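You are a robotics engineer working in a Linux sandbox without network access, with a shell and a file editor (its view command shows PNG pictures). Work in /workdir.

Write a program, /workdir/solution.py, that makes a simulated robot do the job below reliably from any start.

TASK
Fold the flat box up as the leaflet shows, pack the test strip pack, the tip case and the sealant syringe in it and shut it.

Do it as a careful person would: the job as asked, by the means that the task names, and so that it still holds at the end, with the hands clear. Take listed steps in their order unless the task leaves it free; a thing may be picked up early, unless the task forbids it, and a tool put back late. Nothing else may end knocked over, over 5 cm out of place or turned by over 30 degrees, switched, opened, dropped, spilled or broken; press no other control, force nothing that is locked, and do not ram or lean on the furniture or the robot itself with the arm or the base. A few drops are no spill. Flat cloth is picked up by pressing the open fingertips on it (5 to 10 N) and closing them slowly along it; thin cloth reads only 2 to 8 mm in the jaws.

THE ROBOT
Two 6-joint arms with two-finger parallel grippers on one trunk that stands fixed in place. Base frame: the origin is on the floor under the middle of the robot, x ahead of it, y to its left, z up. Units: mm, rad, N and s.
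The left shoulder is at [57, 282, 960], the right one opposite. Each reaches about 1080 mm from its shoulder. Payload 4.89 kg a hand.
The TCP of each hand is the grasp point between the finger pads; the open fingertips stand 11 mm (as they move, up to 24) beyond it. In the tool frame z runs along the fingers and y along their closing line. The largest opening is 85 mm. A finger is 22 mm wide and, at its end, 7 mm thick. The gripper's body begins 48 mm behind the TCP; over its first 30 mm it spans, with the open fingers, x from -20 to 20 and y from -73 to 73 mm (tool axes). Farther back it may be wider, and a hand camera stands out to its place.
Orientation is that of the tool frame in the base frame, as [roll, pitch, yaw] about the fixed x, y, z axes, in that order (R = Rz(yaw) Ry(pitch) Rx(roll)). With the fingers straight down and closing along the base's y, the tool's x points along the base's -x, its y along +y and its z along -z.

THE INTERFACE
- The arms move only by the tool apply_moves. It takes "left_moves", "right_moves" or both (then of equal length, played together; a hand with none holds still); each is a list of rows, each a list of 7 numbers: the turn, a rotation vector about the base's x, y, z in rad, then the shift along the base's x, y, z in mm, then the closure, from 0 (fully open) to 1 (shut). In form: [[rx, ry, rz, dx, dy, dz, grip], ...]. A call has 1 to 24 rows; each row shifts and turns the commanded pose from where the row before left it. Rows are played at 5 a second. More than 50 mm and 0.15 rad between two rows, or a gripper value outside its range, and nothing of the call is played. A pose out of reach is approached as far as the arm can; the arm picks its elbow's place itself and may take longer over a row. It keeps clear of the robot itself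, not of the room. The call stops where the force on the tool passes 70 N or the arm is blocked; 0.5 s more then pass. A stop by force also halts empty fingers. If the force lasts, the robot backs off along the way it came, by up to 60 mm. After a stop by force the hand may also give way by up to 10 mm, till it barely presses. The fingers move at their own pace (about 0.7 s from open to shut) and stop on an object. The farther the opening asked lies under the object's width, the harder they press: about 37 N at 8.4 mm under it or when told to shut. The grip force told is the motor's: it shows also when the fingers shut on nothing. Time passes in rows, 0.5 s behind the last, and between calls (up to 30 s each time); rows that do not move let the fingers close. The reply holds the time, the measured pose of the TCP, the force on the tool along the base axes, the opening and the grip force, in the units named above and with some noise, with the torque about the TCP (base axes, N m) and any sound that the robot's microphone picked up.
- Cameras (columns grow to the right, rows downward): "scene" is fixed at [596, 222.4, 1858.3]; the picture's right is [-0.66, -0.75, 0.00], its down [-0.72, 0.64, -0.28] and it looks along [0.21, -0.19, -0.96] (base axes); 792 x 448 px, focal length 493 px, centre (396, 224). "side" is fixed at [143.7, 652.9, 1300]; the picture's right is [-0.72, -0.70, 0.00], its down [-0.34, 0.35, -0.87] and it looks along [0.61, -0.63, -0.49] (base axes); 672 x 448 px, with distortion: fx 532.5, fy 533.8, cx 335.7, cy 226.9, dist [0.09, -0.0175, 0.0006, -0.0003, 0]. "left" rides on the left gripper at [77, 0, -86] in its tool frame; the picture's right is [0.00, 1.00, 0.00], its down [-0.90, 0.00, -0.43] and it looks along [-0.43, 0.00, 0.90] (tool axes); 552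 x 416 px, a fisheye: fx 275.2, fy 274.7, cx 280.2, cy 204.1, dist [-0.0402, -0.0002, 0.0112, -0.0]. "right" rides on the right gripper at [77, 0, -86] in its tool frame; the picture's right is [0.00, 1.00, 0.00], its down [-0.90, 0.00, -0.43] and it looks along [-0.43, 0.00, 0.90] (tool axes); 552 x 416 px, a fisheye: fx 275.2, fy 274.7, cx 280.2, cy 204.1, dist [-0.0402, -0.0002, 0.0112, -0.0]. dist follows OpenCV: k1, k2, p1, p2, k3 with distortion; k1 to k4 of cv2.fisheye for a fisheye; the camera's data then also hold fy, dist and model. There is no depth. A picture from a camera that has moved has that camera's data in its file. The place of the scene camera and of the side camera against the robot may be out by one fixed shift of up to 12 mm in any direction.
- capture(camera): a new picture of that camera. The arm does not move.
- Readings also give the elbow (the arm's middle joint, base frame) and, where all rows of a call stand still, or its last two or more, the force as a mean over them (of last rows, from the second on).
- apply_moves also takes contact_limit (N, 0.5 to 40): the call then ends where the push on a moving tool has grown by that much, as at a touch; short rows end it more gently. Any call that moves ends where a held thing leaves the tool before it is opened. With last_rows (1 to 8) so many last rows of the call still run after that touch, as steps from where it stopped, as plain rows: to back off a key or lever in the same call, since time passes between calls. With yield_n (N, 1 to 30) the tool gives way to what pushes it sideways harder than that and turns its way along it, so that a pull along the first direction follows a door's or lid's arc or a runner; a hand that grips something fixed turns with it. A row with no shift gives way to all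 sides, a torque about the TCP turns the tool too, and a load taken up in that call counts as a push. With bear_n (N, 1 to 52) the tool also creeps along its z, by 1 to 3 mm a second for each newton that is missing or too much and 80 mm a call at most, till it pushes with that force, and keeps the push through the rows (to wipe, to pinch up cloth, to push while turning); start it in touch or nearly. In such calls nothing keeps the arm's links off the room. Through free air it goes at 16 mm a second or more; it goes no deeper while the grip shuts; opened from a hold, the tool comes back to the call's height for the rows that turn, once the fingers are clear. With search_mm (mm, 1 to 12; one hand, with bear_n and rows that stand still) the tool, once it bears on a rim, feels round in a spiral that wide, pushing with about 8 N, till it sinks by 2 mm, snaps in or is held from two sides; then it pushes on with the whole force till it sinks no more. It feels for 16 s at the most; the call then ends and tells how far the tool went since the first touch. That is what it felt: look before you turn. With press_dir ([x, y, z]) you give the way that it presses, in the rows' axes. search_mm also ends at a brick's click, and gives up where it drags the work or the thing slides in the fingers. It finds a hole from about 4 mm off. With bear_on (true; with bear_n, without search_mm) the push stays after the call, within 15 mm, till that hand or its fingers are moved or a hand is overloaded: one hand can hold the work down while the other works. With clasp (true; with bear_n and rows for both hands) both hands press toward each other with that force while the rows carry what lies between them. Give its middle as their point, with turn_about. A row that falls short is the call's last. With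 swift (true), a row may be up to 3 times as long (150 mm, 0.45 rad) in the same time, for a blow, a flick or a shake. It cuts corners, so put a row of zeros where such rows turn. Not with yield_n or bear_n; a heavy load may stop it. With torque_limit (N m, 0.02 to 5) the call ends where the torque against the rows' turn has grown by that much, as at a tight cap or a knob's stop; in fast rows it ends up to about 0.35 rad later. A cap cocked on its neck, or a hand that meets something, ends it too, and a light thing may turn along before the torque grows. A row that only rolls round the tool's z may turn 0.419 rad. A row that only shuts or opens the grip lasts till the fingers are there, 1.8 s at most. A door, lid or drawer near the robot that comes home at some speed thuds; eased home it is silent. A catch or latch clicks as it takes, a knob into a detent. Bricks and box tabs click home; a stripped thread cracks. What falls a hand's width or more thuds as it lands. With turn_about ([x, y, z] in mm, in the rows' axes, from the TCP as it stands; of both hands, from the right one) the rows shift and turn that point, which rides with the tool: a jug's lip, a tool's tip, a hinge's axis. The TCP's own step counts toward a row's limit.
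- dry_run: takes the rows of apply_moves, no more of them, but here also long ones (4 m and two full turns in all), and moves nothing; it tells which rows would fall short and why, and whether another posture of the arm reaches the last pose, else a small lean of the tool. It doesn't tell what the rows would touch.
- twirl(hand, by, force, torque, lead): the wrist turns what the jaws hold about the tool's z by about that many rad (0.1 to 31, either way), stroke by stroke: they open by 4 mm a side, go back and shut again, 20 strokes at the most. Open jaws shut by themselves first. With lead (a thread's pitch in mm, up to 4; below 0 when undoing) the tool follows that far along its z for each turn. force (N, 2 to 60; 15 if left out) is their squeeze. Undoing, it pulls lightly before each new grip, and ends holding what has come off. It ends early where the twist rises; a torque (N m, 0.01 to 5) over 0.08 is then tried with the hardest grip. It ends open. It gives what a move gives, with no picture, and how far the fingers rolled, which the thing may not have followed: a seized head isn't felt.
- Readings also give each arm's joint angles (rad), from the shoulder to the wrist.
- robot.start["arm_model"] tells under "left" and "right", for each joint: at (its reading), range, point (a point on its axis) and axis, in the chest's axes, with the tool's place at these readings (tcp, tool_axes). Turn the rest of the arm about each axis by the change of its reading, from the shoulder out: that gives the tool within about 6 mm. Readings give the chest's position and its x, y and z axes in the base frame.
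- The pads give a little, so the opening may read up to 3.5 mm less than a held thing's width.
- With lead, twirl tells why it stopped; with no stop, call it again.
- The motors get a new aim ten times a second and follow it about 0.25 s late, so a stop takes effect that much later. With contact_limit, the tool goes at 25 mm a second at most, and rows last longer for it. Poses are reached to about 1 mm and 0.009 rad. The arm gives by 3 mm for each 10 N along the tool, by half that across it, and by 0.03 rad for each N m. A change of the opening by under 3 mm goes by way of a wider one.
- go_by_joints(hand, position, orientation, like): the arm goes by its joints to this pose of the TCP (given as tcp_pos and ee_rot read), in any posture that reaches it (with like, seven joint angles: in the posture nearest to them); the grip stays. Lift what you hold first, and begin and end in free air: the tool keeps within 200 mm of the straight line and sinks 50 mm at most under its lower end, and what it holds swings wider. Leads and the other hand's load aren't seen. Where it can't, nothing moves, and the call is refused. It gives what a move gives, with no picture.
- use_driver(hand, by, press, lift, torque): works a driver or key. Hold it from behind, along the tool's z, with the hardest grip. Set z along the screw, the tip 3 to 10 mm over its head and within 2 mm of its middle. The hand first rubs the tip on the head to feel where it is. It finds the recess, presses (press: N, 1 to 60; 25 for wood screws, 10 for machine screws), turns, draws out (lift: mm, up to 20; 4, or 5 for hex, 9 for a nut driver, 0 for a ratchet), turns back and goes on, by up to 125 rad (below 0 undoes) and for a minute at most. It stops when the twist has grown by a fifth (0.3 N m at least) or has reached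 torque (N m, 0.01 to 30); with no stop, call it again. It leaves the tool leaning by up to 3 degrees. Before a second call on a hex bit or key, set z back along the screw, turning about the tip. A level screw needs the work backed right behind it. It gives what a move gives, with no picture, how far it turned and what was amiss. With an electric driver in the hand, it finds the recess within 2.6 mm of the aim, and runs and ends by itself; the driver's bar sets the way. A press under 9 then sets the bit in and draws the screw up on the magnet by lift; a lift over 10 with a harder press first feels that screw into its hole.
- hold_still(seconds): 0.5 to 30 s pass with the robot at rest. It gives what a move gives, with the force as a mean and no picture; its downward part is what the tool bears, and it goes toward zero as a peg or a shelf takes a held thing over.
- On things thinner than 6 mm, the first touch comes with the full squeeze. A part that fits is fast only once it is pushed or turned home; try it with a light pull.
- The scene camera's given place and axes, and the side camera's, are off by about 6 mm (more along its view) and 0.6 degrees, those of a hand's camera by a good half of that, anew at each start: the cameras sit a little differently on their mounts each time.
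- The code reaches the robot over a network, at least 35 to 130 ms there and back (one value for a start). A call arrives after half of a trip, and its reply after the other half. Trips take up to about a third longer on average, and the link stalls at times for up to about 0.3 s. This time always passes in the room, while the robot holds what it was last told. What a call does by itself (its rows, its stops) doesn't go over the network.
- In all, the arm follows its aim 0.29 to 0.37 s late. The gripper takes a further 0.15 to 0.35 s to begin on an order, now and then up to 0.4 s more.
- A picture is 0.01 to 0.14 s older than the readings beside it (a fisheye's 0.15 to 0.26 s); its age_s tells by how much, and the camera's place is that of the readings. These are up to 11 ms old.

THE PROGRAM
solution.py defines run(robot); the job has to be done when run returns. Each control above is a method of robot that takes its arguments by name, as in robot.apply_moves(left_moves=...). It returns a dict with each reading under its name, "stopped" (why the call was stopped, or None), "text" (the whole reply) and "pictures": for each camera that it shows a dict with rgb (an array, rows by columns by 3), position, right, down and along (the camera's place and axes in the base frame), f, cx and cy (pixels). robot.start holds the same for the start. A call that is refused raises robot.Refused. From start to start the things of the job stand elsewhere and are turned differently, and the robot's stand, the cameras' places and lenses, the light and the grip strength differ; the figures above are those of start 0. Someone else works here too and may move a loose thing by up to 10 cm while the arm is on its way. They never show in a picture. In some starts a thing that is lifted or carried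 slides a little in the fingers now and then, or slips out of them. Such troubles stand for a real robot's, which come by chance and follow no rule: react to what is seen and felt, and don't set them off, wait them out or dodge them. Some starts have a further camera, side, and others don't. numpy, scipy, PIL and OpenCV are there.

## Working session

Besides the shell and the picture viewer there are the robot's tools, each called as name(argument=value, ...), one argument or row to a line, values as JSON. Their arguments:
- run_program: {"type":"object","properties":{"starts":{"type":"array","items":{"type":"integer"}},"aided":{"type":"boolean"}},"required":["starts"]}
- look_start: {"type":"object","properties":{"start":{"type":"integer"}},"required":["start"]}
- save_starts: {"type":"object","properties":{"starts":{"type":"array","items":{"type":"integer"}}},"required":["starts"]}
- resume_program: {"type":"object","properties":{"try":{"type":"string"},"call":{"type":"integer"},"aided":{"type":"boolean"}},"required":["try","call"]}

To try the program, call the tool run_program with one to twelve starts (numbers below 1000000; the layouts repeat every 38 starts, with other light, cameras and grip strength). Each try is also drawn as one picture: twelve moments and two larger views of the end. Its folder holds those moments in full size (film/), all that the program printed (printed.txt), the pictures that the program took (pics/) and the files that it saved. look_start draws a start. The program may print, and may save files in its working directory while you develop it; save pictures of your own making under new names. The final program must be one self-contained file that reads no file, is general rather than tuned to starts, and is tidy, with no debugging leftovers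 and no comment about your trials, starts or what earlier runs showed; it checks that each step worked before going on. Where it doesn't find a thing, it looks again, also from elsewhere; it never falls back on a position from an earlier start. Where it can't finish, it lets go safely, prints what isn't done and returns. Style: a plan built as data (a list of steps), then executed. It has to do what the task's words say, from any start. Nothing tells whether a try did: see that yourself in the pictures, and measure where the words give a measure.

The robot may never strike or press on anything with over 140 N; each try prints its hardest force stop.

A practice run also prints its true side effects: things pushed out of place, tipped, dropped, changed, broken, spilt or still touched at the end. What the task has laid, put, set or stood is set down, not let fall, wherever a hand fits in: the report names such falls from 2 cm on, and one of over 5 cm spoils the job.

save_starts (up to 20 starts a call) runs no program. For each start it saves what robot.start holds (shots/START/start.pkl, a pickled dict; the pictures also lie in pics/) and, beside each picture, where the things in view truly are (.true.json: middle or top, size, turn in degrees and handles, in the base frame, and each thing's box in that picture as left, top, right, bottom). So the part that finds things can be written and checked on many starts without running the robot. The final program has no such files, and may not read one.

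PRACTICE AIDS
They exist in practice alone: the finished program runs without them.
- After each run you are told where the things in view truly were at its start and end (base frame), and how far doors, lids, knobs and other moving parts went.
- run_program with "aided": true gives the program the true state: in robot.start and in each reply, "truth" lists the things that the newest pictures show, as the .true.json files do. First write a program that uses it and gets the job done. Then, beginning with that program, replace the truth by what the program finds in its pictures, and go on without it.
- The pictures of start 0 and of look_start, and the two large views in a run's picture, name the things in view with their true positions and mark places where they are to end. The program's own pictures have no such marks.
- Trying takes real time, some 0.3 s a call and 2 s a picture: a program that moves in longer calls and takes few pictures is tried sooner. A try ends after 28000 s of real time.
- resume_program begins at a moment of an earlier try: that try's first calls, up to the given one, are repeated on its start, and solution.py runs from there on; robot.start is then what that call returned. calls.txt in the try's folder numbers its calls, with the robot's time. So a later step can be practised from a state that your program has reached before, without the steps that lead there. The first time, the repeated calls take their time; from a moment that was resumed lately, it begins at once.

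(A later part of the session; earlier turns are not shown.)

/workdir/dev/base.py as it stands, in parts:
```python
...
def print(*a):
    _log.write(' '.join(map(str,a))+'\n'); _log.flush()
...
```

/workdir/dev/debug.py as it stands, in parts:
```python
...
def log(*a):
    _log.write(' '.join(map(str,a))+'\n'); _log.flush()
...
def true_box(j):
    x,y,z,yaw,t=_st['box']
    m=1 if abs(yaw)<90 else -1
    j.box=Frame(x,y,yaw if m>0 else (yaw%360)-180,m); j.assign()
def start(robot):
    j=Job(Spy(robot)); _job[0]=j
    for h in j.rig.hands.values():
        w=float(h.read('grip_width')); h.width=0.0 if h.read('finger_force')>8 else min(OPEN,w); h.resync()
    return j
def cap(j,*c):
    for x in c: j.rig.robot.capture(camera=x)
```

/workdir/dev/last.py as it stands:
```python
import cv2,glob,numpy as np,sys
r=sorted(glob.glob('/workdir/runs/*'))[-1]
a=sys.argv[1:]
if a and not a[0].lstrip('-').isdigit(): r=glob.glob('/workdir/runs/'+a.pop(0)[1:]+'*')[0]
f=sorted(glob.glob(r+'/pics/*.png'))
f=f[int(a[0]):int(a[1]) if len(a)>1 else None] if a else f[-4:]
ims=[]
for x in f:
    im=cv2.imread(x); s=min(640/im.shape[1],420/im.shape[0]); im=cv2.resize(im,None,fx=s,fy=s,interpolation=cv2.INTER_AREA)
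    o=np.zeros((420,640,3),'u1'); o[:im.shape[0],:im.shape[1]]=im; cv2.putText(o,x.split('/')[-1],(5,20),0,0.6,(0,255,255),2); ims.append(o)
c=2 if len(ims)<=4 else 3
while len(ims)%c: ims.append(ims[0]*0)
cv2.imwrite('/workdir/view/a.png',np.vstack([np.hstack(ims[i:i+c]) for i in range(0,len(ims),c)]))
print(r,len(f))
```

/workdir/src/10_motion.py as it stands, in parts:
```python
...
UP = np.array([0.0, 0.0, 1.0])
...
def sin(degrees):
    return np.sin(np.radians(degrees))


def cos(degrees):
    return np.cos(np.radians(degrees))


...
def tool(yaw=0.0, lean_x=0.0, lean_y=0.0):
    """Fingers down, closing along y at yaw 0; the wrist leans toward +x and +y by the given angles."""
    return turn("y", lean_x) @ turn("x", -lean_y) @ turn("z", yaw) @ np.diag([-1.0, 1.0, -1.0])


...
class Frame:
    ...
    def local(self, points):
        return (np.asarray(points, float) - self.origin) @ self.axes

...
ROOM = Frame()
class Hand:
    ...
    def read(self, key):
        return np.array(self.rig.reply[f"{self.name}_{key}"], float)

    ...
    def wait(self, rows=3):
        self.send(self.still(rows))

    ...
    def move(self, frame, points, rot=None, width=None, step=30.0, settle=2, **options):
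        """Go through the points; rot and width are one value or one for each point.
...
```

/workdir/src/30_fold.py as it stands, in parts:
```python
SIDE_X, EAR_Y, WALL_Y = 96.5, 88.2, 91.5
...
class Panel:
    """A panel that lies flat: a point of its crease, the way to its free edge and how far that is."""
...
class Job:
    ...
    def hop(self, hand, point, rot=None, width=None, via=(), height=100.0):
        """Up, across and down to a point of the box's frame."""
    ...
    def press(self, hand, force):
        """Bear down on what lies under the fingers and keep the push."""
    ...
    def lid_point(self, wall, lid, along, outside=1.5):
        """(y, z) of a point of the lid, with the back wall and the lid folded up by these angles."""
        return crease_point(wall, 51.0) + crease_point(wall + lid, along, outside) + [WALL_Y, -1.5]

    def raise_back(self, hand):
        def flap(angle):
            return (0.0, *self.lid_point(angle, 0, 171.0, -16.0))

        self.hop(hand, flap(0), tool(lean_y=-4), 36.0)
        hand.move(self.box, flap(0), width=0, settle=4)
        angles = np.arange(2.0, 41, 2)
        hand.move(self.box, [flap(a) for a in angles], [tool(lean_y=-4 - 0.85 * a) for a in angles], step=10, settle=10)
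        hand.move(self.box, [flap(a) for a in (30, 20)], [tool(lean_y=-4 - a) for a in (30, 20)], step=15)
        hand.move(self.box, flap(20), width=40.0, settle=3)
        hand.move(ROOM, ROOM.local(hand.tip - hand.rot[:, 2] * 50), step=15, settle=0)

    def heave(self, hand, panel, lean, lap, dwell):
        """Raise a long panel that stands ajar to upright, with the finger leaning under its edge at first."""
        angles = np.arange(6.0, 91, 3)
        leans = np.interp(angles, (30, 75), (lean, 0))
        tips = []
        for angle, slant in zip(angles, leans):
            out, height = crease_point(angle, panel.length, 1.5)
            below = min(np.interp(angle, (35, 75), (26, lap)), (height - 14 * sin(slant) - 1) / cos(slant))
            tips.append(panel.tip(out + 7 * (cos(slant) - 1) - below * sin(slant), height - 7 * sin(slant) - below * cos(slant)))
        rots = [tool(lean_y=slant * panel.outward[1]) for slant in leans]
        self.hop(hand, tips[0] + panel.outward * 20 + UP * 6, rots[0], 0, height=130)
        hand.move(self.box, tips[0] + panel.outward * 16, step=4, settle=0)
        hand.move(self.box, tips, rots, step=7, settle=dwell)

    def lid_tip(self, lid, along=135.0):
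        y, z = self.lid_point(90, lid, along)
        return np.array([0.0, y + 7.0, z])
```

View /workdir/view/a.png

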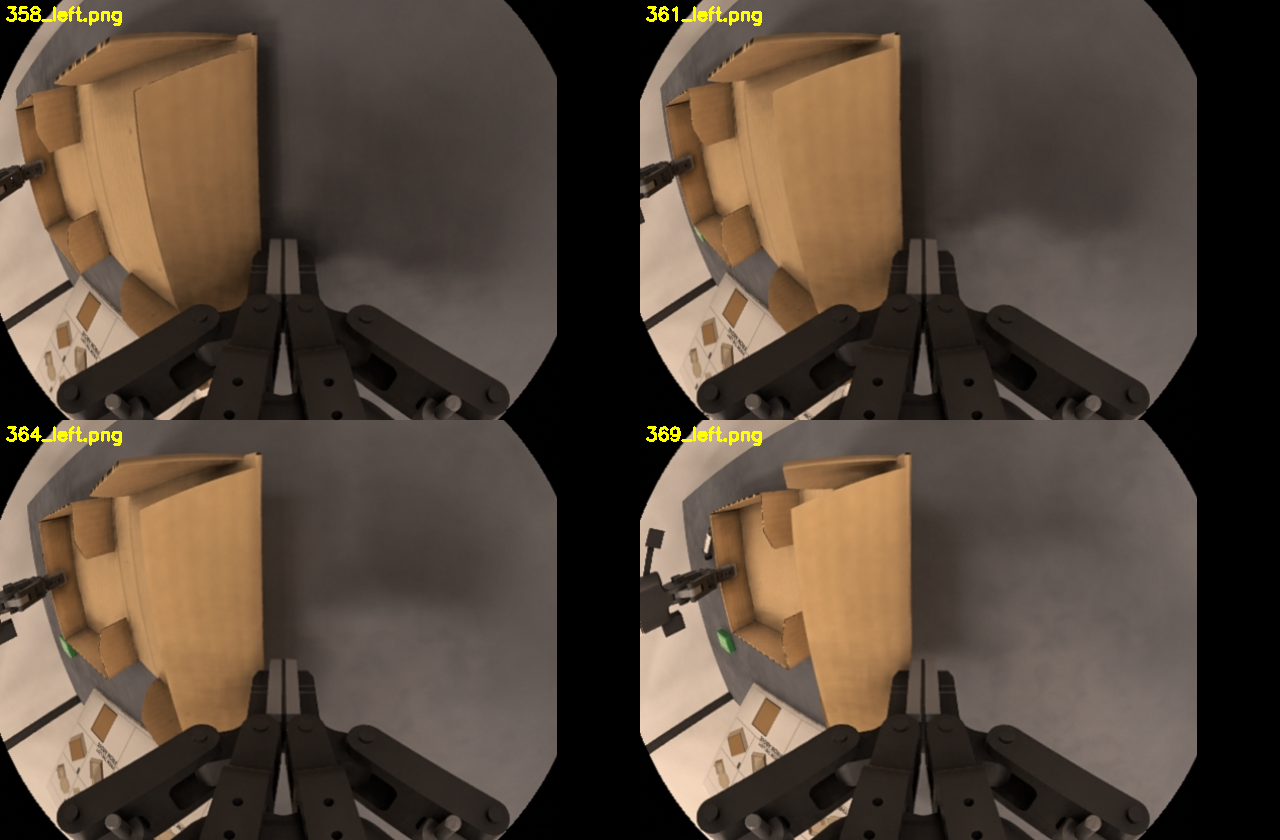

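```bash
cd /workdir && python3 - <<'E'
p='src/30_fold.py'; s=open(p).read()
a=s.index("        angles = np.arange(2.0, 41, 2)"); b=s.index("        hand.move(ROOM, ROOM.local(hand.tip - hand.rot[:, 2] * 50)")
s=s[:a]+'''        angles = np.arange(2.0, 63, 2)
        hand.move(self.box, [flap(a) for a in angles], [tool(lean_y=-4 - 0.72 * a) for a in angles], step=10, settle=18)
        hand.move(self.box, [flap(a) for a in (50, 40, 30)], [tool(lean_y=-4 - 0.8 * a) for a in (50, 40, 30)], step=15)
        hand.move(self.box, flap(30), width=40.0, settle=3)
'''+s[b:]
s=s.replace("return (0.0, *self.lid_point(angle, 0, 171.0, -16.0))","slant = 4 + 0.72 * angle\n            return (0.0, *self.lid_point(angle, 0, 174.0, 0) + 16 * np.array([-sin(slant), cos(slant)]))")
s=s.replace("np.arange(6.0, 91, 3)","np.arange(18.0, 91, 3)")
s=s.replace("rots[0], 0, height=130)","rots[0], 0, height=panel.length * 0.9)")
open(p,'w').write(s)
E
cat > dev/t.py <<'E'
def run(robot):
    j=start(robot); true_box(j)
    F,L=j.front,j.rear
    j.hop(F,(0,-88,24),tool(),30); F.move(j.box,(0,-88,24),width=0,settle=4); cap(j,'side')
    j.raise_back(L)
    j.heave(L,Panel((0, WALL_Y), (0, 1), 225.0, 0),20,26,15)
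    for l in (0,15,30,45): L.move(j.box,j.lid_tip(l),step=8)
    cap(j,'side','right')
    F.move(j.box,(0,-88,24),width=24,settle=3); F.move(j.box,[(0,-88,62),(0,-170,70)],step=12)
    for l in (55,65,70,75,80,85,90): L.move(j.box,j.lid_tip(l),step=8)
    L.wait(24)
    cap(j,'right')
    L.move(j.box,j.lid_tip(90)+UP*20,step=3); L.move(j.box,j.lid_tip(90)+UP*130,step=10,settle=10)
    cap(j,'right')
E
dev/mk dev/debug.py dev/t.py
```

```text
(no output)
```

resume_program(
  try="024_start2",
  call=275,
  aided=true,
)

```text
start 2: the program ran to its end; ended at 735 s after 45 calls; force stops 0; side effects: none; picture: runs/028_start2/film.png
truly, at the start (base frame, mm): flat box middle [725.0, -113.0, 741.0], turned 4.0 degrees; test strip pack middle [622.0, 310.0, 749.0], turned -64.0 degrees; flat box inside top [725.0, -112.0, 743.0], turned 4.0 degrees; tip case middle [834.0, -412.0, 750.0], turned 90.0 degrees; sealant syringe middle [583.0, -355.0, 750.0], turned -145.0 degrees; flat box left front ear middle [612.0, -239.0, 741.0], turned to -0.0 degrees (shut 90.0, open 0.0); flat box inner wall middle [738.0, -287.0, 741.0], turned to -0.0 degrees (shut 90.0, open 0.0); flat box left lid wing middle [597.0, 110.0, 741.0], turned to 0.0 degrees (shut 90.0, open 0.0); flat box wall top middle [736.0, -259.0, 741.0], turned to -0.0 degrees (shut 90.0, open 0.0); flat box front wall middle [734.0, -230.0, 741.0], turned to -0.0 degrees (shut 90.0, open 0.0); flat box left back ear middle [595.0, -6.0, 741.0], turned to 0.0 degrees (shut 90.0, open 0.0); flat box lid middle [709.0, 115.0, 741.0], turned to 0.0 degrees (shut 90.0, open 0.0); flat box lid flap middle [701.0, 223.0, 741.0], turned to 0.0 degrees (shut 90.0, open 0.0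); flat box left side middle [604.0, -122.0, 741.0], turned to 0.0 degrees (shut 90.0, open 0.0); flat box back wall middle [717.0, 4.0, 741.0], turned to -0.0 degrees (shut 90.0, open 0.0); flat box right front ear middle [856.0, -222.0, 741.0], turned to -0.0 degrees (shut 90.0, open 0.0)
truly, at the end (base frame, mm): flat box middle [633.0, -101.0, 741.0], turned 0.0 degrees; test strip pack middle [615.0, 441.0, 749.0], turned 0.0 degrees; flat box inside top [633.0, -100.0, 743.0], turned 0.0 degrees; tip case middle [834.0, -412.0, 750.0], turned 90.0 degrees; sealant syringe middle [583.0, -355.0, 750.0], turned -145.0 degrees; flat box wall top middle [633.0, -190.0, 793.0], turned to 84.0 degrees (shut 90.0, open 0.0); flat box lid flap middle [633.0, -25.0, 952.0], turned to 79.1 degrees (shut 90.0, open 0.0); flat box front wall middle [633.0, -193.0, 767.0], turned to 89.5 degrees (shut 90.0, open 0.0); flat box inner wall middle [633.0, -186.0, 768.0], turned to 95.1 degrees (shut 90.0, open 0.0); flat box left front ear middle [566.0, -190.0, 768.0], turned to 89.6 degrees (shut 90.0, open 0.0); flat box lid middle [633.0, 10.0, 866.0], turned to 49.4 degrees (shut 90.0, open 0.0); flat box left lid wing middle [540.0, -11.0, 866.0], turned to 87.6 degrees (shut 90.0, open 0.0); flat box right lid wing middle [726.0, -10.0, 866.0], turned to 86.2 degrees (shut 90.0, open 0.0); flat box left side middle [536.0, -101.0, 767.0], turned to 88.9 degrees (shut 90.0, open 0.0); flat box right side middle [730.0, -101.0, 767.0], turned to 88.9 degrees (shut 90.0, open 0.0); flat box left back ear middle [564.0, -12.0, 768.0], turned to 88.3 degrees (shut 90.0, open 0.0)
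truly, parts that move: flat box left front ear turns from 90 (shut) to 0 (open) degrees: -0 at the start, -0 to 89.6 on the way, 89.6 at the end; flat box inner wall turns from 90 (shut) to 0 (open) degrees: -0 at the start, -0 to 95.2 on the way, 95.1 at the end; flat box left lid wing turns from 90 (shut) to 0 (open) degrees: 0 at the start, 0 to 87.7 on the way, 87.6 at the end; flat box wall top turns from 90 (shut) to 0 (open) degrees: -0 at the start, -0 to 85.7 on the way, 84 at the end; flat box front wall turns from 90 (shut) to 0 (open) degrees: -0 at the start, -0 to 89.8 on the way, 89.5 at the end; flat box left back ear turns from 90 (shut) to 0 (open) degrees: 0 at the start, 0 to 90 on the way, 88.3 at the end; flat box lid turns from 90 (shut) to 0 (open) degrees: 0 at the start, -1.5 to 84.2 on the way, 49.4 at the end; flat box lid flap turns from 90 (shut) to 0 (open) degrees: 0 at the start, 0 to 97.5 on the way, 79.1 at the end
```

```bash
cd /workdir && dev/lg 120 | grep -E "=|runs|stop|short|click"; python3 dev/last.py -4
```

```text
/workdir/runs/028_start2 15:12
#2 639s r 1,-86,98 F 0,0,1 w30 RFE=90 
#6 646s r -1,-89,25 F -1,-1,-0 w9 box=(633,-90,742,0,0) IW=95 
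#9 650s l -1,315,99 F -1,0,-0 w36 box=(633,-91,742,0,0) 
#12 656s l 1,315,18 F -0,-4,1 w3 box=(633,-90,742,0,0) FL=94 LBE=88 
#13 662s l 1,232,182 F 1,1,-0 w3 box=(633,-91,744,0,1) FL=79 LID=13 
#14 667s l 0,184,211 F 1,0,-0 w3 box=(633,-91,743,0,1) FL=74 LID=12 
#16 671s l 1,278,130 F 0,-2,-1 w3 box=(633,-90,743,0,1) FL=87 LID=2 
#17 673s l 0,278,129 F -1,1,-1 w40 box=(633,-91,742,0,0) LID=-2 
#20 678s l -1,323,204 F -1,1,0 w0 BW=16 
#23 687s l 0,240,147 F -0,2,0 w0 FL=98 LID=7 
#24 693s l -1,118,200 F 0,1,-0 w0 LID=10 BW=79 LBE=89 
#25 697s l 0,101,201 F -1,1,0 w0 FL=97 LID=9 BW=84 
#26 699s l 1,100,189 F -0,1,1 w0 LID=8 BW=86 
#27 701s l -0,64,184 F -0,1,-0 w0 LID=15 BW=90 LBE=90 
#28 703s l 1,31,172 F 0,1,0 w0 box=(633,-91,743,0,1) LID=29 RBE=90 
#29 704s l 0,13,158 F -0,0,1 w0 box=(633,-91,742,0,0) WT=85 LID=38 
#31 cap  FW=90 LFE=90
#32 707s r -2,-88,24 F 0,1,0 w24 box=(633,-92,741,0,0) WT=84 
#33 710s r -1,-172,71 F 0,-0,-1 w24 box=(633,-96,741,0,0) FL=79 LID=36 
#34 712s l 0,-2,140 F 0,1,2 w0 box=(633,-99,741,0,0) LID=45 
#35 714s l -0,-14,121 F 1,0,1 w0 box=(633,-100,741,0,0) LID=56 RW=87 
#36 715s l -1,-18,109 F -1,0,1 w0 LID=61 
#37 717s l 0,-22,98 F 0,-0,1 w0 box=(633,-101,741,0,0) LID=67 
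#38 718s l 0,-25,87 F -0,1,1 w0 box=(633,-102,741,0,0) LID=73 
#39 720s l 0,-27,77 F 1,0,2 w0 LID=78 FL=76 
#40 721s l -1,-28,64 F 0,-1,5 w0 box=(633,-101,741,0,0) LID=84 FL=55 RW=88 
#41 727s l -1,-28,64 F 1,-1,4 w0 FL=54 
#43 730s l 0,-27,83 F -0,0,0 w0 LID=77 FL=78 RW=87 BW=89 
#44 734s l 0,-26,193 F 0,-1,0 w0 FL=79 LID=49 RW=86 RBE=88 BW=50 
#45 cap  LBE=88
/workdir/runs/028_start2 4
```

View /workdir/view/a.png

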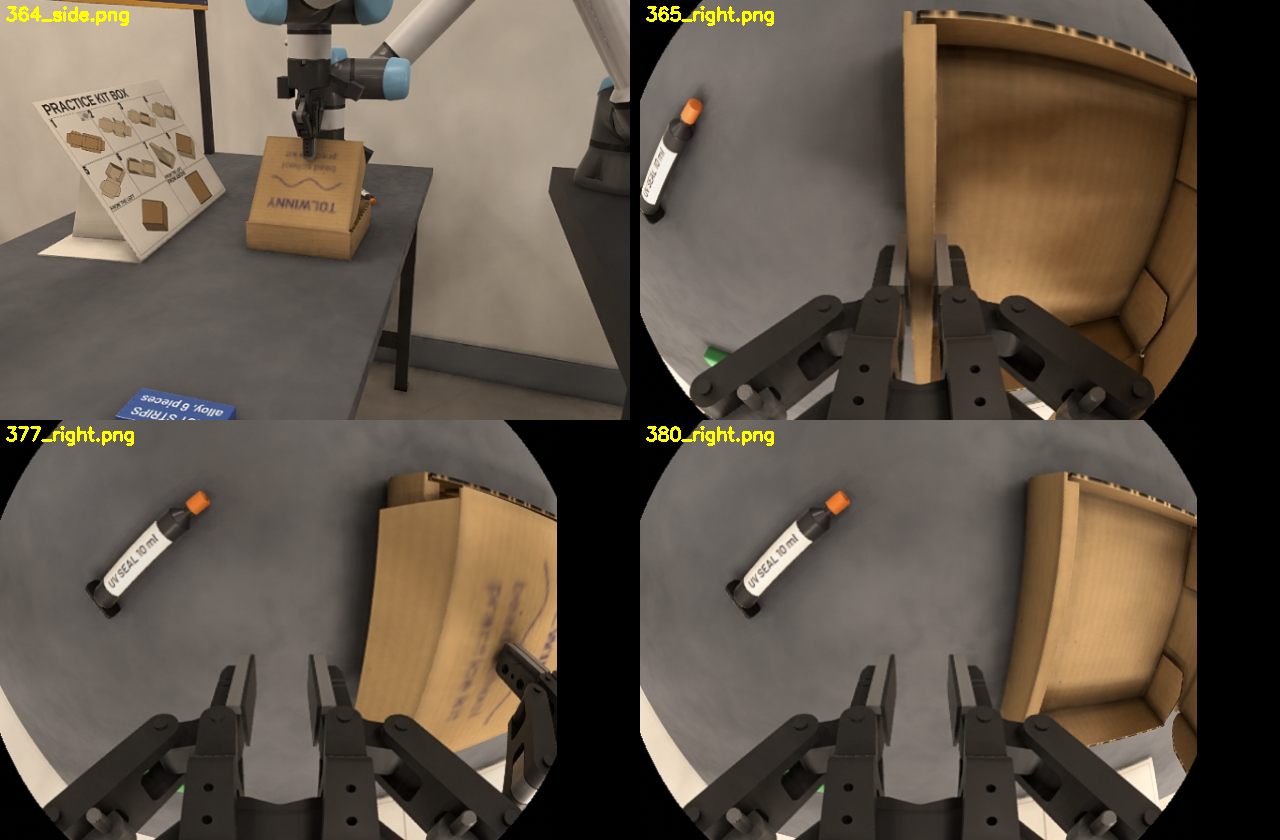

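```bash
cd /workdir && cat > dev/t.py <<'E'
def run(robot):
    j=start(robot); true_box(j)
    F,L=j.front,j.rear
    L.move(j.box,[(0,140,195),(0,200,175),(0,260,140)],step=12)
    F.move(j.box,(0,-88,24),width=24,settle=3); j.hop(F,(0,-80,68),tool(90,0,-25),0,height=80); F.move(j.box,(0,-80,59),step=3); j.press(F,15)
    true_box(j)
    L.move(j.box,[(0,230,150),(0,200,175),(0,140,195),(0,100,198)],step=10)
    for l in (15,30,45,55,65,70,75,80,85,90): L.move(j.box,j.lid_tip(l,143),step=8)
    j.press(L,8)
    L.wait(24)
    cap(j,'side','right')
    L.move(j.box,j.lid_tip(90,143)+UP*20,step=3); L.move(j.box,j.lid_tip(90)+UP*130,step=10,settle=10)
    cap(j,'side','right')
E
dev/mk dev/debug.py dev/t.py
```

```text
(no output)
```

resume_program(
  try="028_start2",
  call=300,
  aided=true,
)

```text
start 2: the program crashed; ended at 741 s after 21 calls; force stops 1, the hardest at 75 N; side effects: kit box is still touched; picture: runs/029_start2/film.png
truly, at the start (base frame, mm): flat box middle [725.0, -113.0, 741.0], turned 4.0 degrees; test strip pack middle [622.0, 310.0, 749.0], turned -64.0 degrees; flat box inside top [725.0, -112.0, 743.0], turned 4.0 degrees; tip case middle [834.0, -412.0, 750.0], turned 90.0 degrees; sealant syringe middle [583.0, -355.0, 750.0], turned -145.0 degrees; flat box left front ear middle [612.0, -239.0, 741.0], turned to -0.0 degrees (shut 90.0, open 0.0); flat box inner wall middle [738.0, -287.0, 741.0], turned to -0.0 degrees (shut 90.0, open 0.0); flat box left lid wing middle [597.0, 110.0, 741.0], turned to 0.0 degrees (shut 90.0, open 0.0); flat box wall top middle [736.0, -259.0, 741.0], turned to -0.0 degrees (shut 90.0, open 0.0); flat box front wall middle [734.0, -230.0, 741.0], turned to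 -0.0 degrees (shut 90.0, open 0.0); flat box left back ear middle [595.0, -6.0, 741.0], turned to 0.0 degrees (shut 90.0, open 0.0); flat box lid middle [709.0, 115.0, 741.0], turned to 0.0 degrees (shut 90.0, open 0.0); flat box lid flap middle [701.0, 223.0, 741.0], turned to 0.0 degrees (shut 90.0, open 0.0); flat box left side middle [604.0, -122.0, 741.0], turned to 0.0 degrees (shut 90.0, open 0.0); flat box back wall middle [717.0, 4.0, 741.0], turned to -0.0 degrees (shut 90.0, open 0.0); flat box right front ear middle [856.0, -222.0, 741.0], turned to -0.0 degrees (shut 90.0, open 0.0)
truly, at the end (base frame, mm): flat box middle [632.0, -139.0, 741.0], turned 0.0 degrees; test strip pack middle [615.0, 441.0, 749.0], turned 0.0 degrees; flat box inside top [632.0, -137.0, 743.0], turned 0.0 degrees; tip case middle [834.0, -412.0, 750.0], turned 90.0 degrees; sealant syringe middle [583.0, -355.0, 750.0], turned -145.0 degrees; flat box inner wall middle [632.0, -223.0, 768.0], turned to 94.8 degrees (shut 90.0, open 0.0); flat box front wall middle [632.0, -231.0, 767.0], turned to 89.5 degrees (shut 90.0, open 0.0); flat box wall top middle [632.0, -227.0, 793.0], turned to 84.4 degrees (shut 90.0, open 0.0); flat box right side middle [729.0, -139.0, 767.0], turned to 88.8 degrees (shut 90.0, open 0.0); flat box left side middle [535.0, -138.0, 767.0], turned to 88.8 degrees (shut 90.0, open 0.0); flat box right back ear middle [701.0, -50.0, 768.0], turned to 88.7 degrees (shut 90.0, open 0.0); flat box left back ear middle [564.0, -50.0, 768.0], turned to 88.5 degrees (shut 90.0, open 0.0); flat box back wall middle [633.0, -25.0, 755.0], turned to 32.3 degrees (shut 90.0, open 0.0); flat box lid middle [633.0, 70.0, 814.0], turned to -0.6 degrees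 (shut 90.0, open 0.0); flat box right lid wing middle [726.0, 62.0, 833.0], turned to 86.1 degrees (shut 90.0, open 0.0); flat box left lid wing middle [540.0, 63.0, 833.0], turned to 87.5 degrees (shut 90.0, open 0.0)
truly, parts that move: flat box left front ear turns from 90 (shut) to 0 (open) degrees: -0 at the start, -0 to -0 on the way, -0 at the end; flat box inner wall turns from 90 (shut) to 0 (open) degrees: -0 at the start, -0 to 95.1 on the way, 94.8 at the end; flat box left lid wing turns from 90 (shut) to 0 (open) degrees: 0 at the start, 0 to 87.6 on the way, 87.5 at the end; flat box wall top turns from 90 (shut) to 0 (open) degrees: -0 at the start, -0 to 85.7 on the way, 84.4 at the end; flat box front wall turns from 90 (shut) to 0 (open) degrees: -0 at the start, -0 to 89.5 on the way, 89.5 at the end; flat box left back ear turns from 90 (shut) to 0 (open) degrees: 0 at the start, 0 to 89.1 on the way, 88.5 at the end; flat box lid turns from 90 (shut) to 0 (open) degrees: 0 at the start, -1.5 to 13 on the way, -0.6 at the end; flat box lid flap turns from 90 (shut) to 0 (open) degrees: 0 at the start, 0 to 97.5 on the way, 97.4 at the end
Traceback (most recent call last):
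  File "solution.py", line 396, in run
    for l in (15,30,45,55,65,70,75,80,85,90): L.move(j.box,j.lid_tip(l,143),step=8)
                                              ~~~~~~^^^^^^^^^^^^^^^^^^^^^^^^^^^^^^^
  File "solution.py", line 132, in move
    raise Trouble(f"the {self.name} arm {stopped}")
<run_path>.Trouble: the left arm stopped in row 3 (left hand): the force on the tool passed its limit at 75 N (the readings are from after the stop) (hand on the other arm); the commanded pose is now the measured one
```

```bash
cd /workdir && dev/lg 120 | grep -E "=|runs|stop|short|click"; python3 dev/last.py -4
```

```text
/workdir/runs/029_start2 15:15
#1 702s l 1,257,142 F -0,1,-1 w0 WT=85 LID=2 RBE=89 
#2 703s r -1,-88,24 F 0,-1,-1 w24 box=(633,-92,741,0,0) WT=84 LID=1 
#3 704s r -1,-88,81 F 0,-0,-0 w24 box=(633,-93,741,0,0) 
#4 709s r -1,-80,80 F -0,0,0 w0 box=(633,-96,741,0,0) 
#5 710s r -2,-80,68 F -0,-0,1 w0 box=(633,-97,741,0,0) 
#8 715s r 1,-80,60 F -0,0,0 w0 box=(633,-98,741,0,0) 
#9 716s r 2,-66,31 F 0,-1,-0 w0 box=(633,-99,741,0,0) 
#10 722s l -0,98,200 F -0,-1,-0 w0 box=(632,-139,741,0,0) LBE=88 BW=32 LID=-1 
#20 739s l 6,-52,98 F -0,2,2 w0 stops so far: 1, the hardest at 75 N stopped in row 3 (left hand): the force on the tool passed its limit at 7
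#21 741s l 6,-51,99 F -1,1,4 w0 stops so far: 1, the hardest at 75 NTraceback (most recent call last):
  File "/workdir/dev/last.py", line 13, in <module>
    cv2.imwrite('/workdir/view/a.png',np.vstack([np.hstack(ims[i:i+c]) for i in range(0,len(ims),c)]))
                                      ~~~~~~~~~^^^^^^^^^^^^^^^^^^^^^^^^^^^^^^^^^^^^^^^^^^^^^^^^^^^^^^
    return _nx.concatenate(arrs, 0, dtype=dtype, casting=casting)
           ~~~~~~~~~~~~~~~^^^^^^^^^^^^^^^^^^^^^^^^^^^^^^^^^^^^^^^
ValueError: need at least one array to concatenate
```

View /workdir/view/a.png

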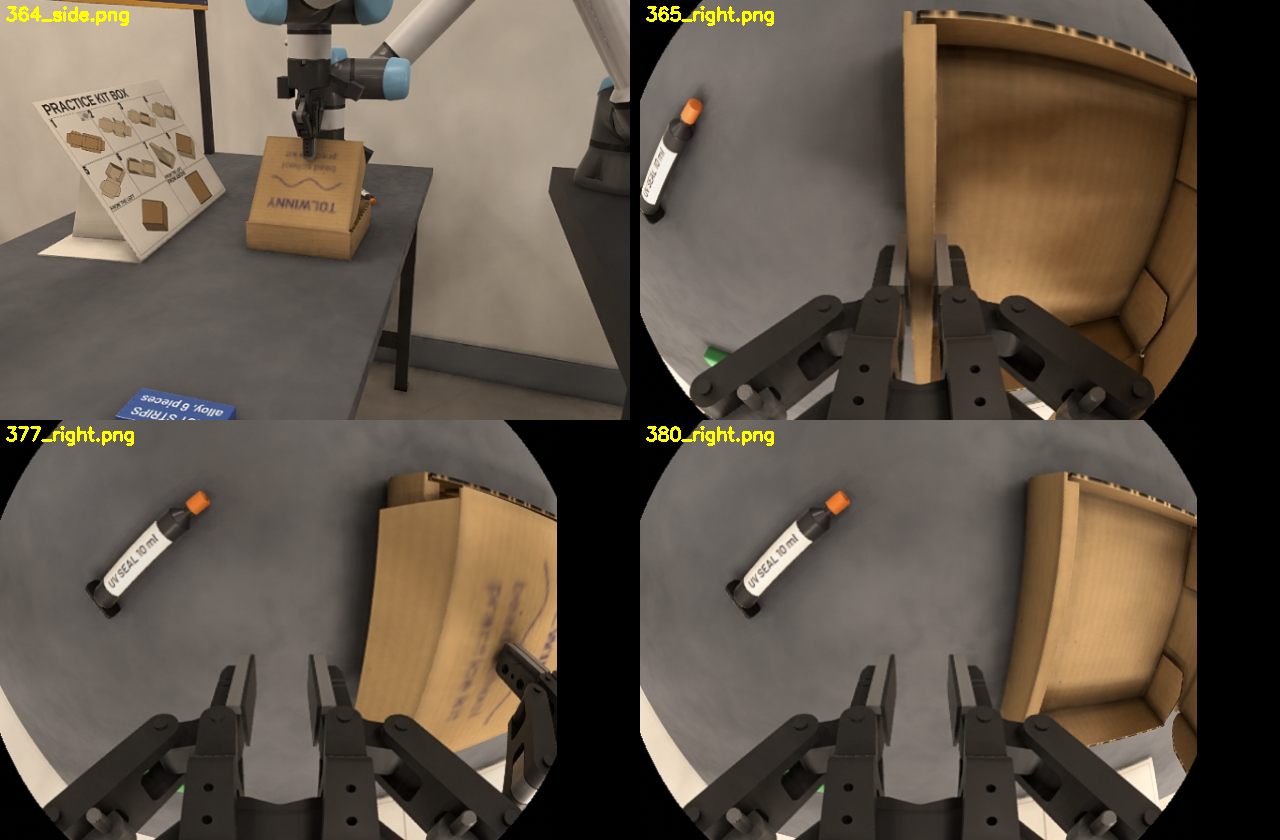

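```bash
cd /workdir
cat > dev/guard.py <<'E'
_run=run
def run(robot):
    import traceback
    try: _run(robot)
    except Exception: log('CRASH = '+' | '.join(traceback.format_exc().split('\n')[-8:])); print('CRASH')
E
sed -i 's#cat src/\*.py "\$@"#cat src/*.py "$@" dev/guard.py#' dev/mk; sed -i 's/cut -c1-200/cut -c1-600/' dev/lg
cat > dev/t.py <<'E'
def run(robot):
    j=start(robot); true_box(j)
    F,L=j.front,j.rear
    L.move(j.box,[(0,140,195),(0,200,175),(0,260,140),(0,320,110)],step=12)
    F.move(j.box,(0,-88,24),width=24,settle=3); j.hop(F,(0,-95,64),tool(90,0,-20),0,height=80); F.move(j.box,(0,-95,54),step=3); j.press(F,15)
    cap(j,'side'); true_box(j)
    j.heave(L,Panel((0, WALL_Y), (0, 1), 225.0, 0),20,26,0)
    def tip(w,l,u):
        y,z=j.lid_point(w,l,u); return np.array([0,y+7,z])
    for w,l,u in ((90,15,146),(90,30,146),(88,45,140),(86,55,120),(84,65,100),(84,75,100),(84,80,100),(84,85,100),(86,87,100),(90,88,100)): L.move(j.box,tip(w,l,u),tool(lean_y=10),step=8)
    F.move(j.box,[(0,-97,64),(0,-220,80)],step=12)
    L.move(j.box,tip(90,90,100),tool(),step=3)
    j.press(L,12)
    L.wait(24)
    cap(j,'side','right')
    L.move(j.box,tip(90,90,100)+UP*20,step=3); L.move(j.box,j.lid_tip(90)+UP*130,step=10,settle=10)
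    cap(j,'side','right')
E
dev/mk dev/debug.py dev/t.py
```

```text
(no output)
```

resume_program(
  try="028_start2",
  call=300,
  aided=true,
)

```text
start 2: the program ran to its end; ended at 781 s after 40 calls; force stops 0; side effects: none; picture: runs/030_start2/film.png
truly, at the start (base frame, mm): flat box middle [725.0, -113.0, 741.0], turned 4.0 degrees; test strip pack middle [622.0, 310.0, 749.0], turned -64.0 degrees; flat box inside top [725.0, -112.0, 743.0], turned 4.0 degrees; tip case middle [834.0, -412.0, 750.0], turned 90.0 degrees; sealant syringe middle [583.0, -355.0, 750.0], turned -145.0 degrees; flat box left front ear middle [612.0, -239.0, 741.0], turned to -0.0 degrees (shut 90.0, open 0.0); flat box inner wall middle [738.0, -287.0, 741.0], turned to -0.0 degrees (shut 90.0, open 0.0); flat box left lid wing middle [597.0, 110.0, 741.0], turned to 0.0 degrees (shut 90.0, open 0.0); flat box wall top middle [736.0, -259.0, 741.0], turned to -0.0 degrees (shut 90.0, open 0.0); flat box front wall middle [734.0, -230.0, 741.0], turned to -0.0 degrees (shut 90.0, open 0.0); flat box left back ear middle [595.0, -6.0, 741.0], turned to 0.0 degrees (shut 90.0, open 0.0); flat box lid middle [709.0, 115.0, 741.0], turned to 0.0 degrees (shut 90.0, open 0.0); flat box lid flap middle [701.0, 223.0, 741.0], turned to 0.0 degrees (shut 90.0, open 0.0); flat box left side middle [604.0, -122.0, 741.0], turned to 0.0 degrees (shut 90.0, open 0.0); flat box back wall middle [717.0, 4.0, 741.0], turned to -0.0 degrees (shut 90.0, open 0.0); flat box right front ear middle [856.0, -222.0, 741.0], turned to -0.0 degrees (shut 90.0, open 0.0)
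truly, at the end (base frame, mm): flat box middle [633.0, -90.0, 741.0], turned 0.0 degrees; test strip pack middle [615.0, 441.0, 749.0], turned 0.0 degrees; tip case middle [834.0, -412.0, 750.0], turned 90.0 degrees; sealant syringe middle [583.0, -355.0, 750.0], turned -145.0 degrees; flat box lid flap middle [633.0, -148.0, 864.0], turned to 97.0 degrees (shut 90.0, open 0.0); flat box lid middle [633.0, -66.0, 838.0], turned to 64.6 degrees (shut 90.0, open 0.0); flat box wall top middle [633.0, -179.0, 793.0], turned to 84.4 degrees (shut 90.0, open 0.0); flat box front wall middle [633.0, -182.0, 767.0], turned to 89.5 degrees (shut 90.0, open 0.0); flat box right lid wing middle [726.0, -79.0, 823.0], turned to 86.9 degrees (shut 90.0, open 0.0); flat box inner wall middle [633.0, -175.0, 768.0], turned to 94.7 degrees (shut 90.0, open 0.0); flat box left lid wing middle [540.0, -80.0, 823.0], turned to 87.6 degrees (shut 90.0, open 0.0); flat box left front ear middle [566.0, -179.0, 768.0], turned to 89.6 degrees (shut 90.0, open 0.0); flat box right side middle [730.0, -90.0, 767.0], turned to 88.9 degrees (shut 90.0, open 0.0); flat box left side middle [536.0, -90.0, 767.0], turned to 88.9 degrees (shut 90.0, open 0.0); flat box back wall middle [633.0, 5.0, 767.0], turned to 83.5 degrees (shut 90.0, open 0.0); flat box left back ear middle [564.0, -2.0, 768.0], turned to 89.1 degrees (shut 90.0, open 0.0)
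truly, parts that move: flat box left front ear turns from 90 (shut) to 0 (open) degrees: -0 at the start, -0 to 90.9 on the way, 89.6 at the end; flat box inner wall turns from 90 (shut) to 0 (open) degrees: -0 at the start, -0 to 95.1 on the way, 94.7 at the end; flat box left lid wing turns from 90 (shut) to 0 (open) degrees: 0 at the start, 0 to 88 on the way, 87.6 at the end; flat box wall top turns from 90 (shut) to 0 (open) degrees: -0 at the start, -0 to 85.5 on the way, 84.4 at the end; flat box front wall turns from 90 (shut) to 0 (open) degrees: -0 at the start, -0 to 90.5 on the way, 89.5 at the end; flat box left back ear turns from 90 (shut) to 0 (open) degrees: 0 at the start, 0 to 90 on the way, 89.1 at the end; flat box lid turns from 90 (shut) to 0 (open) degrees: 0 at the start, -0.5 to 91.8 on the way, 64.6 at the end; flat box lid flap turns from 90 (shut) to 0 (open) degrees: 0 at the start, 0 to 97.4 on the way, 97 at the end
```

```bash
cd /workdir && dev/lg 120 | grep -E "=|runs|stop|short|click"; python3 dev/last.py -4
```

```text
/workdir/runs/030_start2 15:20
#1 703s l 1,317,111 F -0,1,-1 w0 WT=85 LID=0 LBE=89 
#2 704s r -1,-88,24 F 0,-1,-1 w24 box=(633,-91,741,0,0) WT=84 
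#7 713s r 1,-96,64 F 0,0,0 w0 RBE=89 
#9 717s r 2,-92,52 F -3,-2,15 w0 LFE=91 
#12 721s l 0,319,204 F 1,-1,-0 w0 LFE=90 
#18 735s l 0,241,146 F -0,0,0 w0 LID=2 BW=50 
#19 740s l 0,117,199 F 0,1,0 w0 box=(633,-91,742,0,0) LID=7 BW=82 
#20 742s l 1,99,200 F 0,0,-0 w0 LFE=91 BW=86 
#21 744s l 0,61,194 F -0,0,1 w0 box=(633,-91,742,0,1) LID=14 BW=90 
#22 746s l -1,26,180 F 0,1,1 w0 LID=28 
#23 748s l 1,6,157 F -0,0,1 w0 box=(633,-91,741,0,0) LID=41 
#24 750s l 1,10,129 F 0,0,2 w0 LID=48 
#25 752s l 1,20,105 F 0,-0,2 w0 box=(633,-90,741,0,0) LID=55 RW=87 RBE=90 LBE=90 
#26 753s l 1,12,90 F 0,-1,1 w0 LID=66 
#27 755s l 1,9,81 F -0,0,1 w0 LID=72 
#28 756s l 1,6,74 F -1,1,1 w0 LID=77 RW=88 
#29 758s l 0,4,67 F 1,-1,1 w0 LID=81 
#30 759s l 1,-1,58 F 1,0,1 w0 LID=87 LFE=90 
#31 763s r 1,-217,72 F 0,-1,0 w0 LID=88 
#32 765s l 1,-1,54 F -1,0,1 w0 LID=90 
#33 767s l 1,-1,50 F -2,1,12 w0 LID=92 
#34 773s l 1,-1,50 F -2,2,13 w0 RS=90 LS=90 
#37 775s l 1,-1,65 F -0,-0,0 w0 LID=86 BW=88 RS=89 LS=89 
#38 780s l 1,-36,174 F -0,-0,-1 w0 LID=65 RW=87 BW=84 
/workdir/runs/030_start2 4
```

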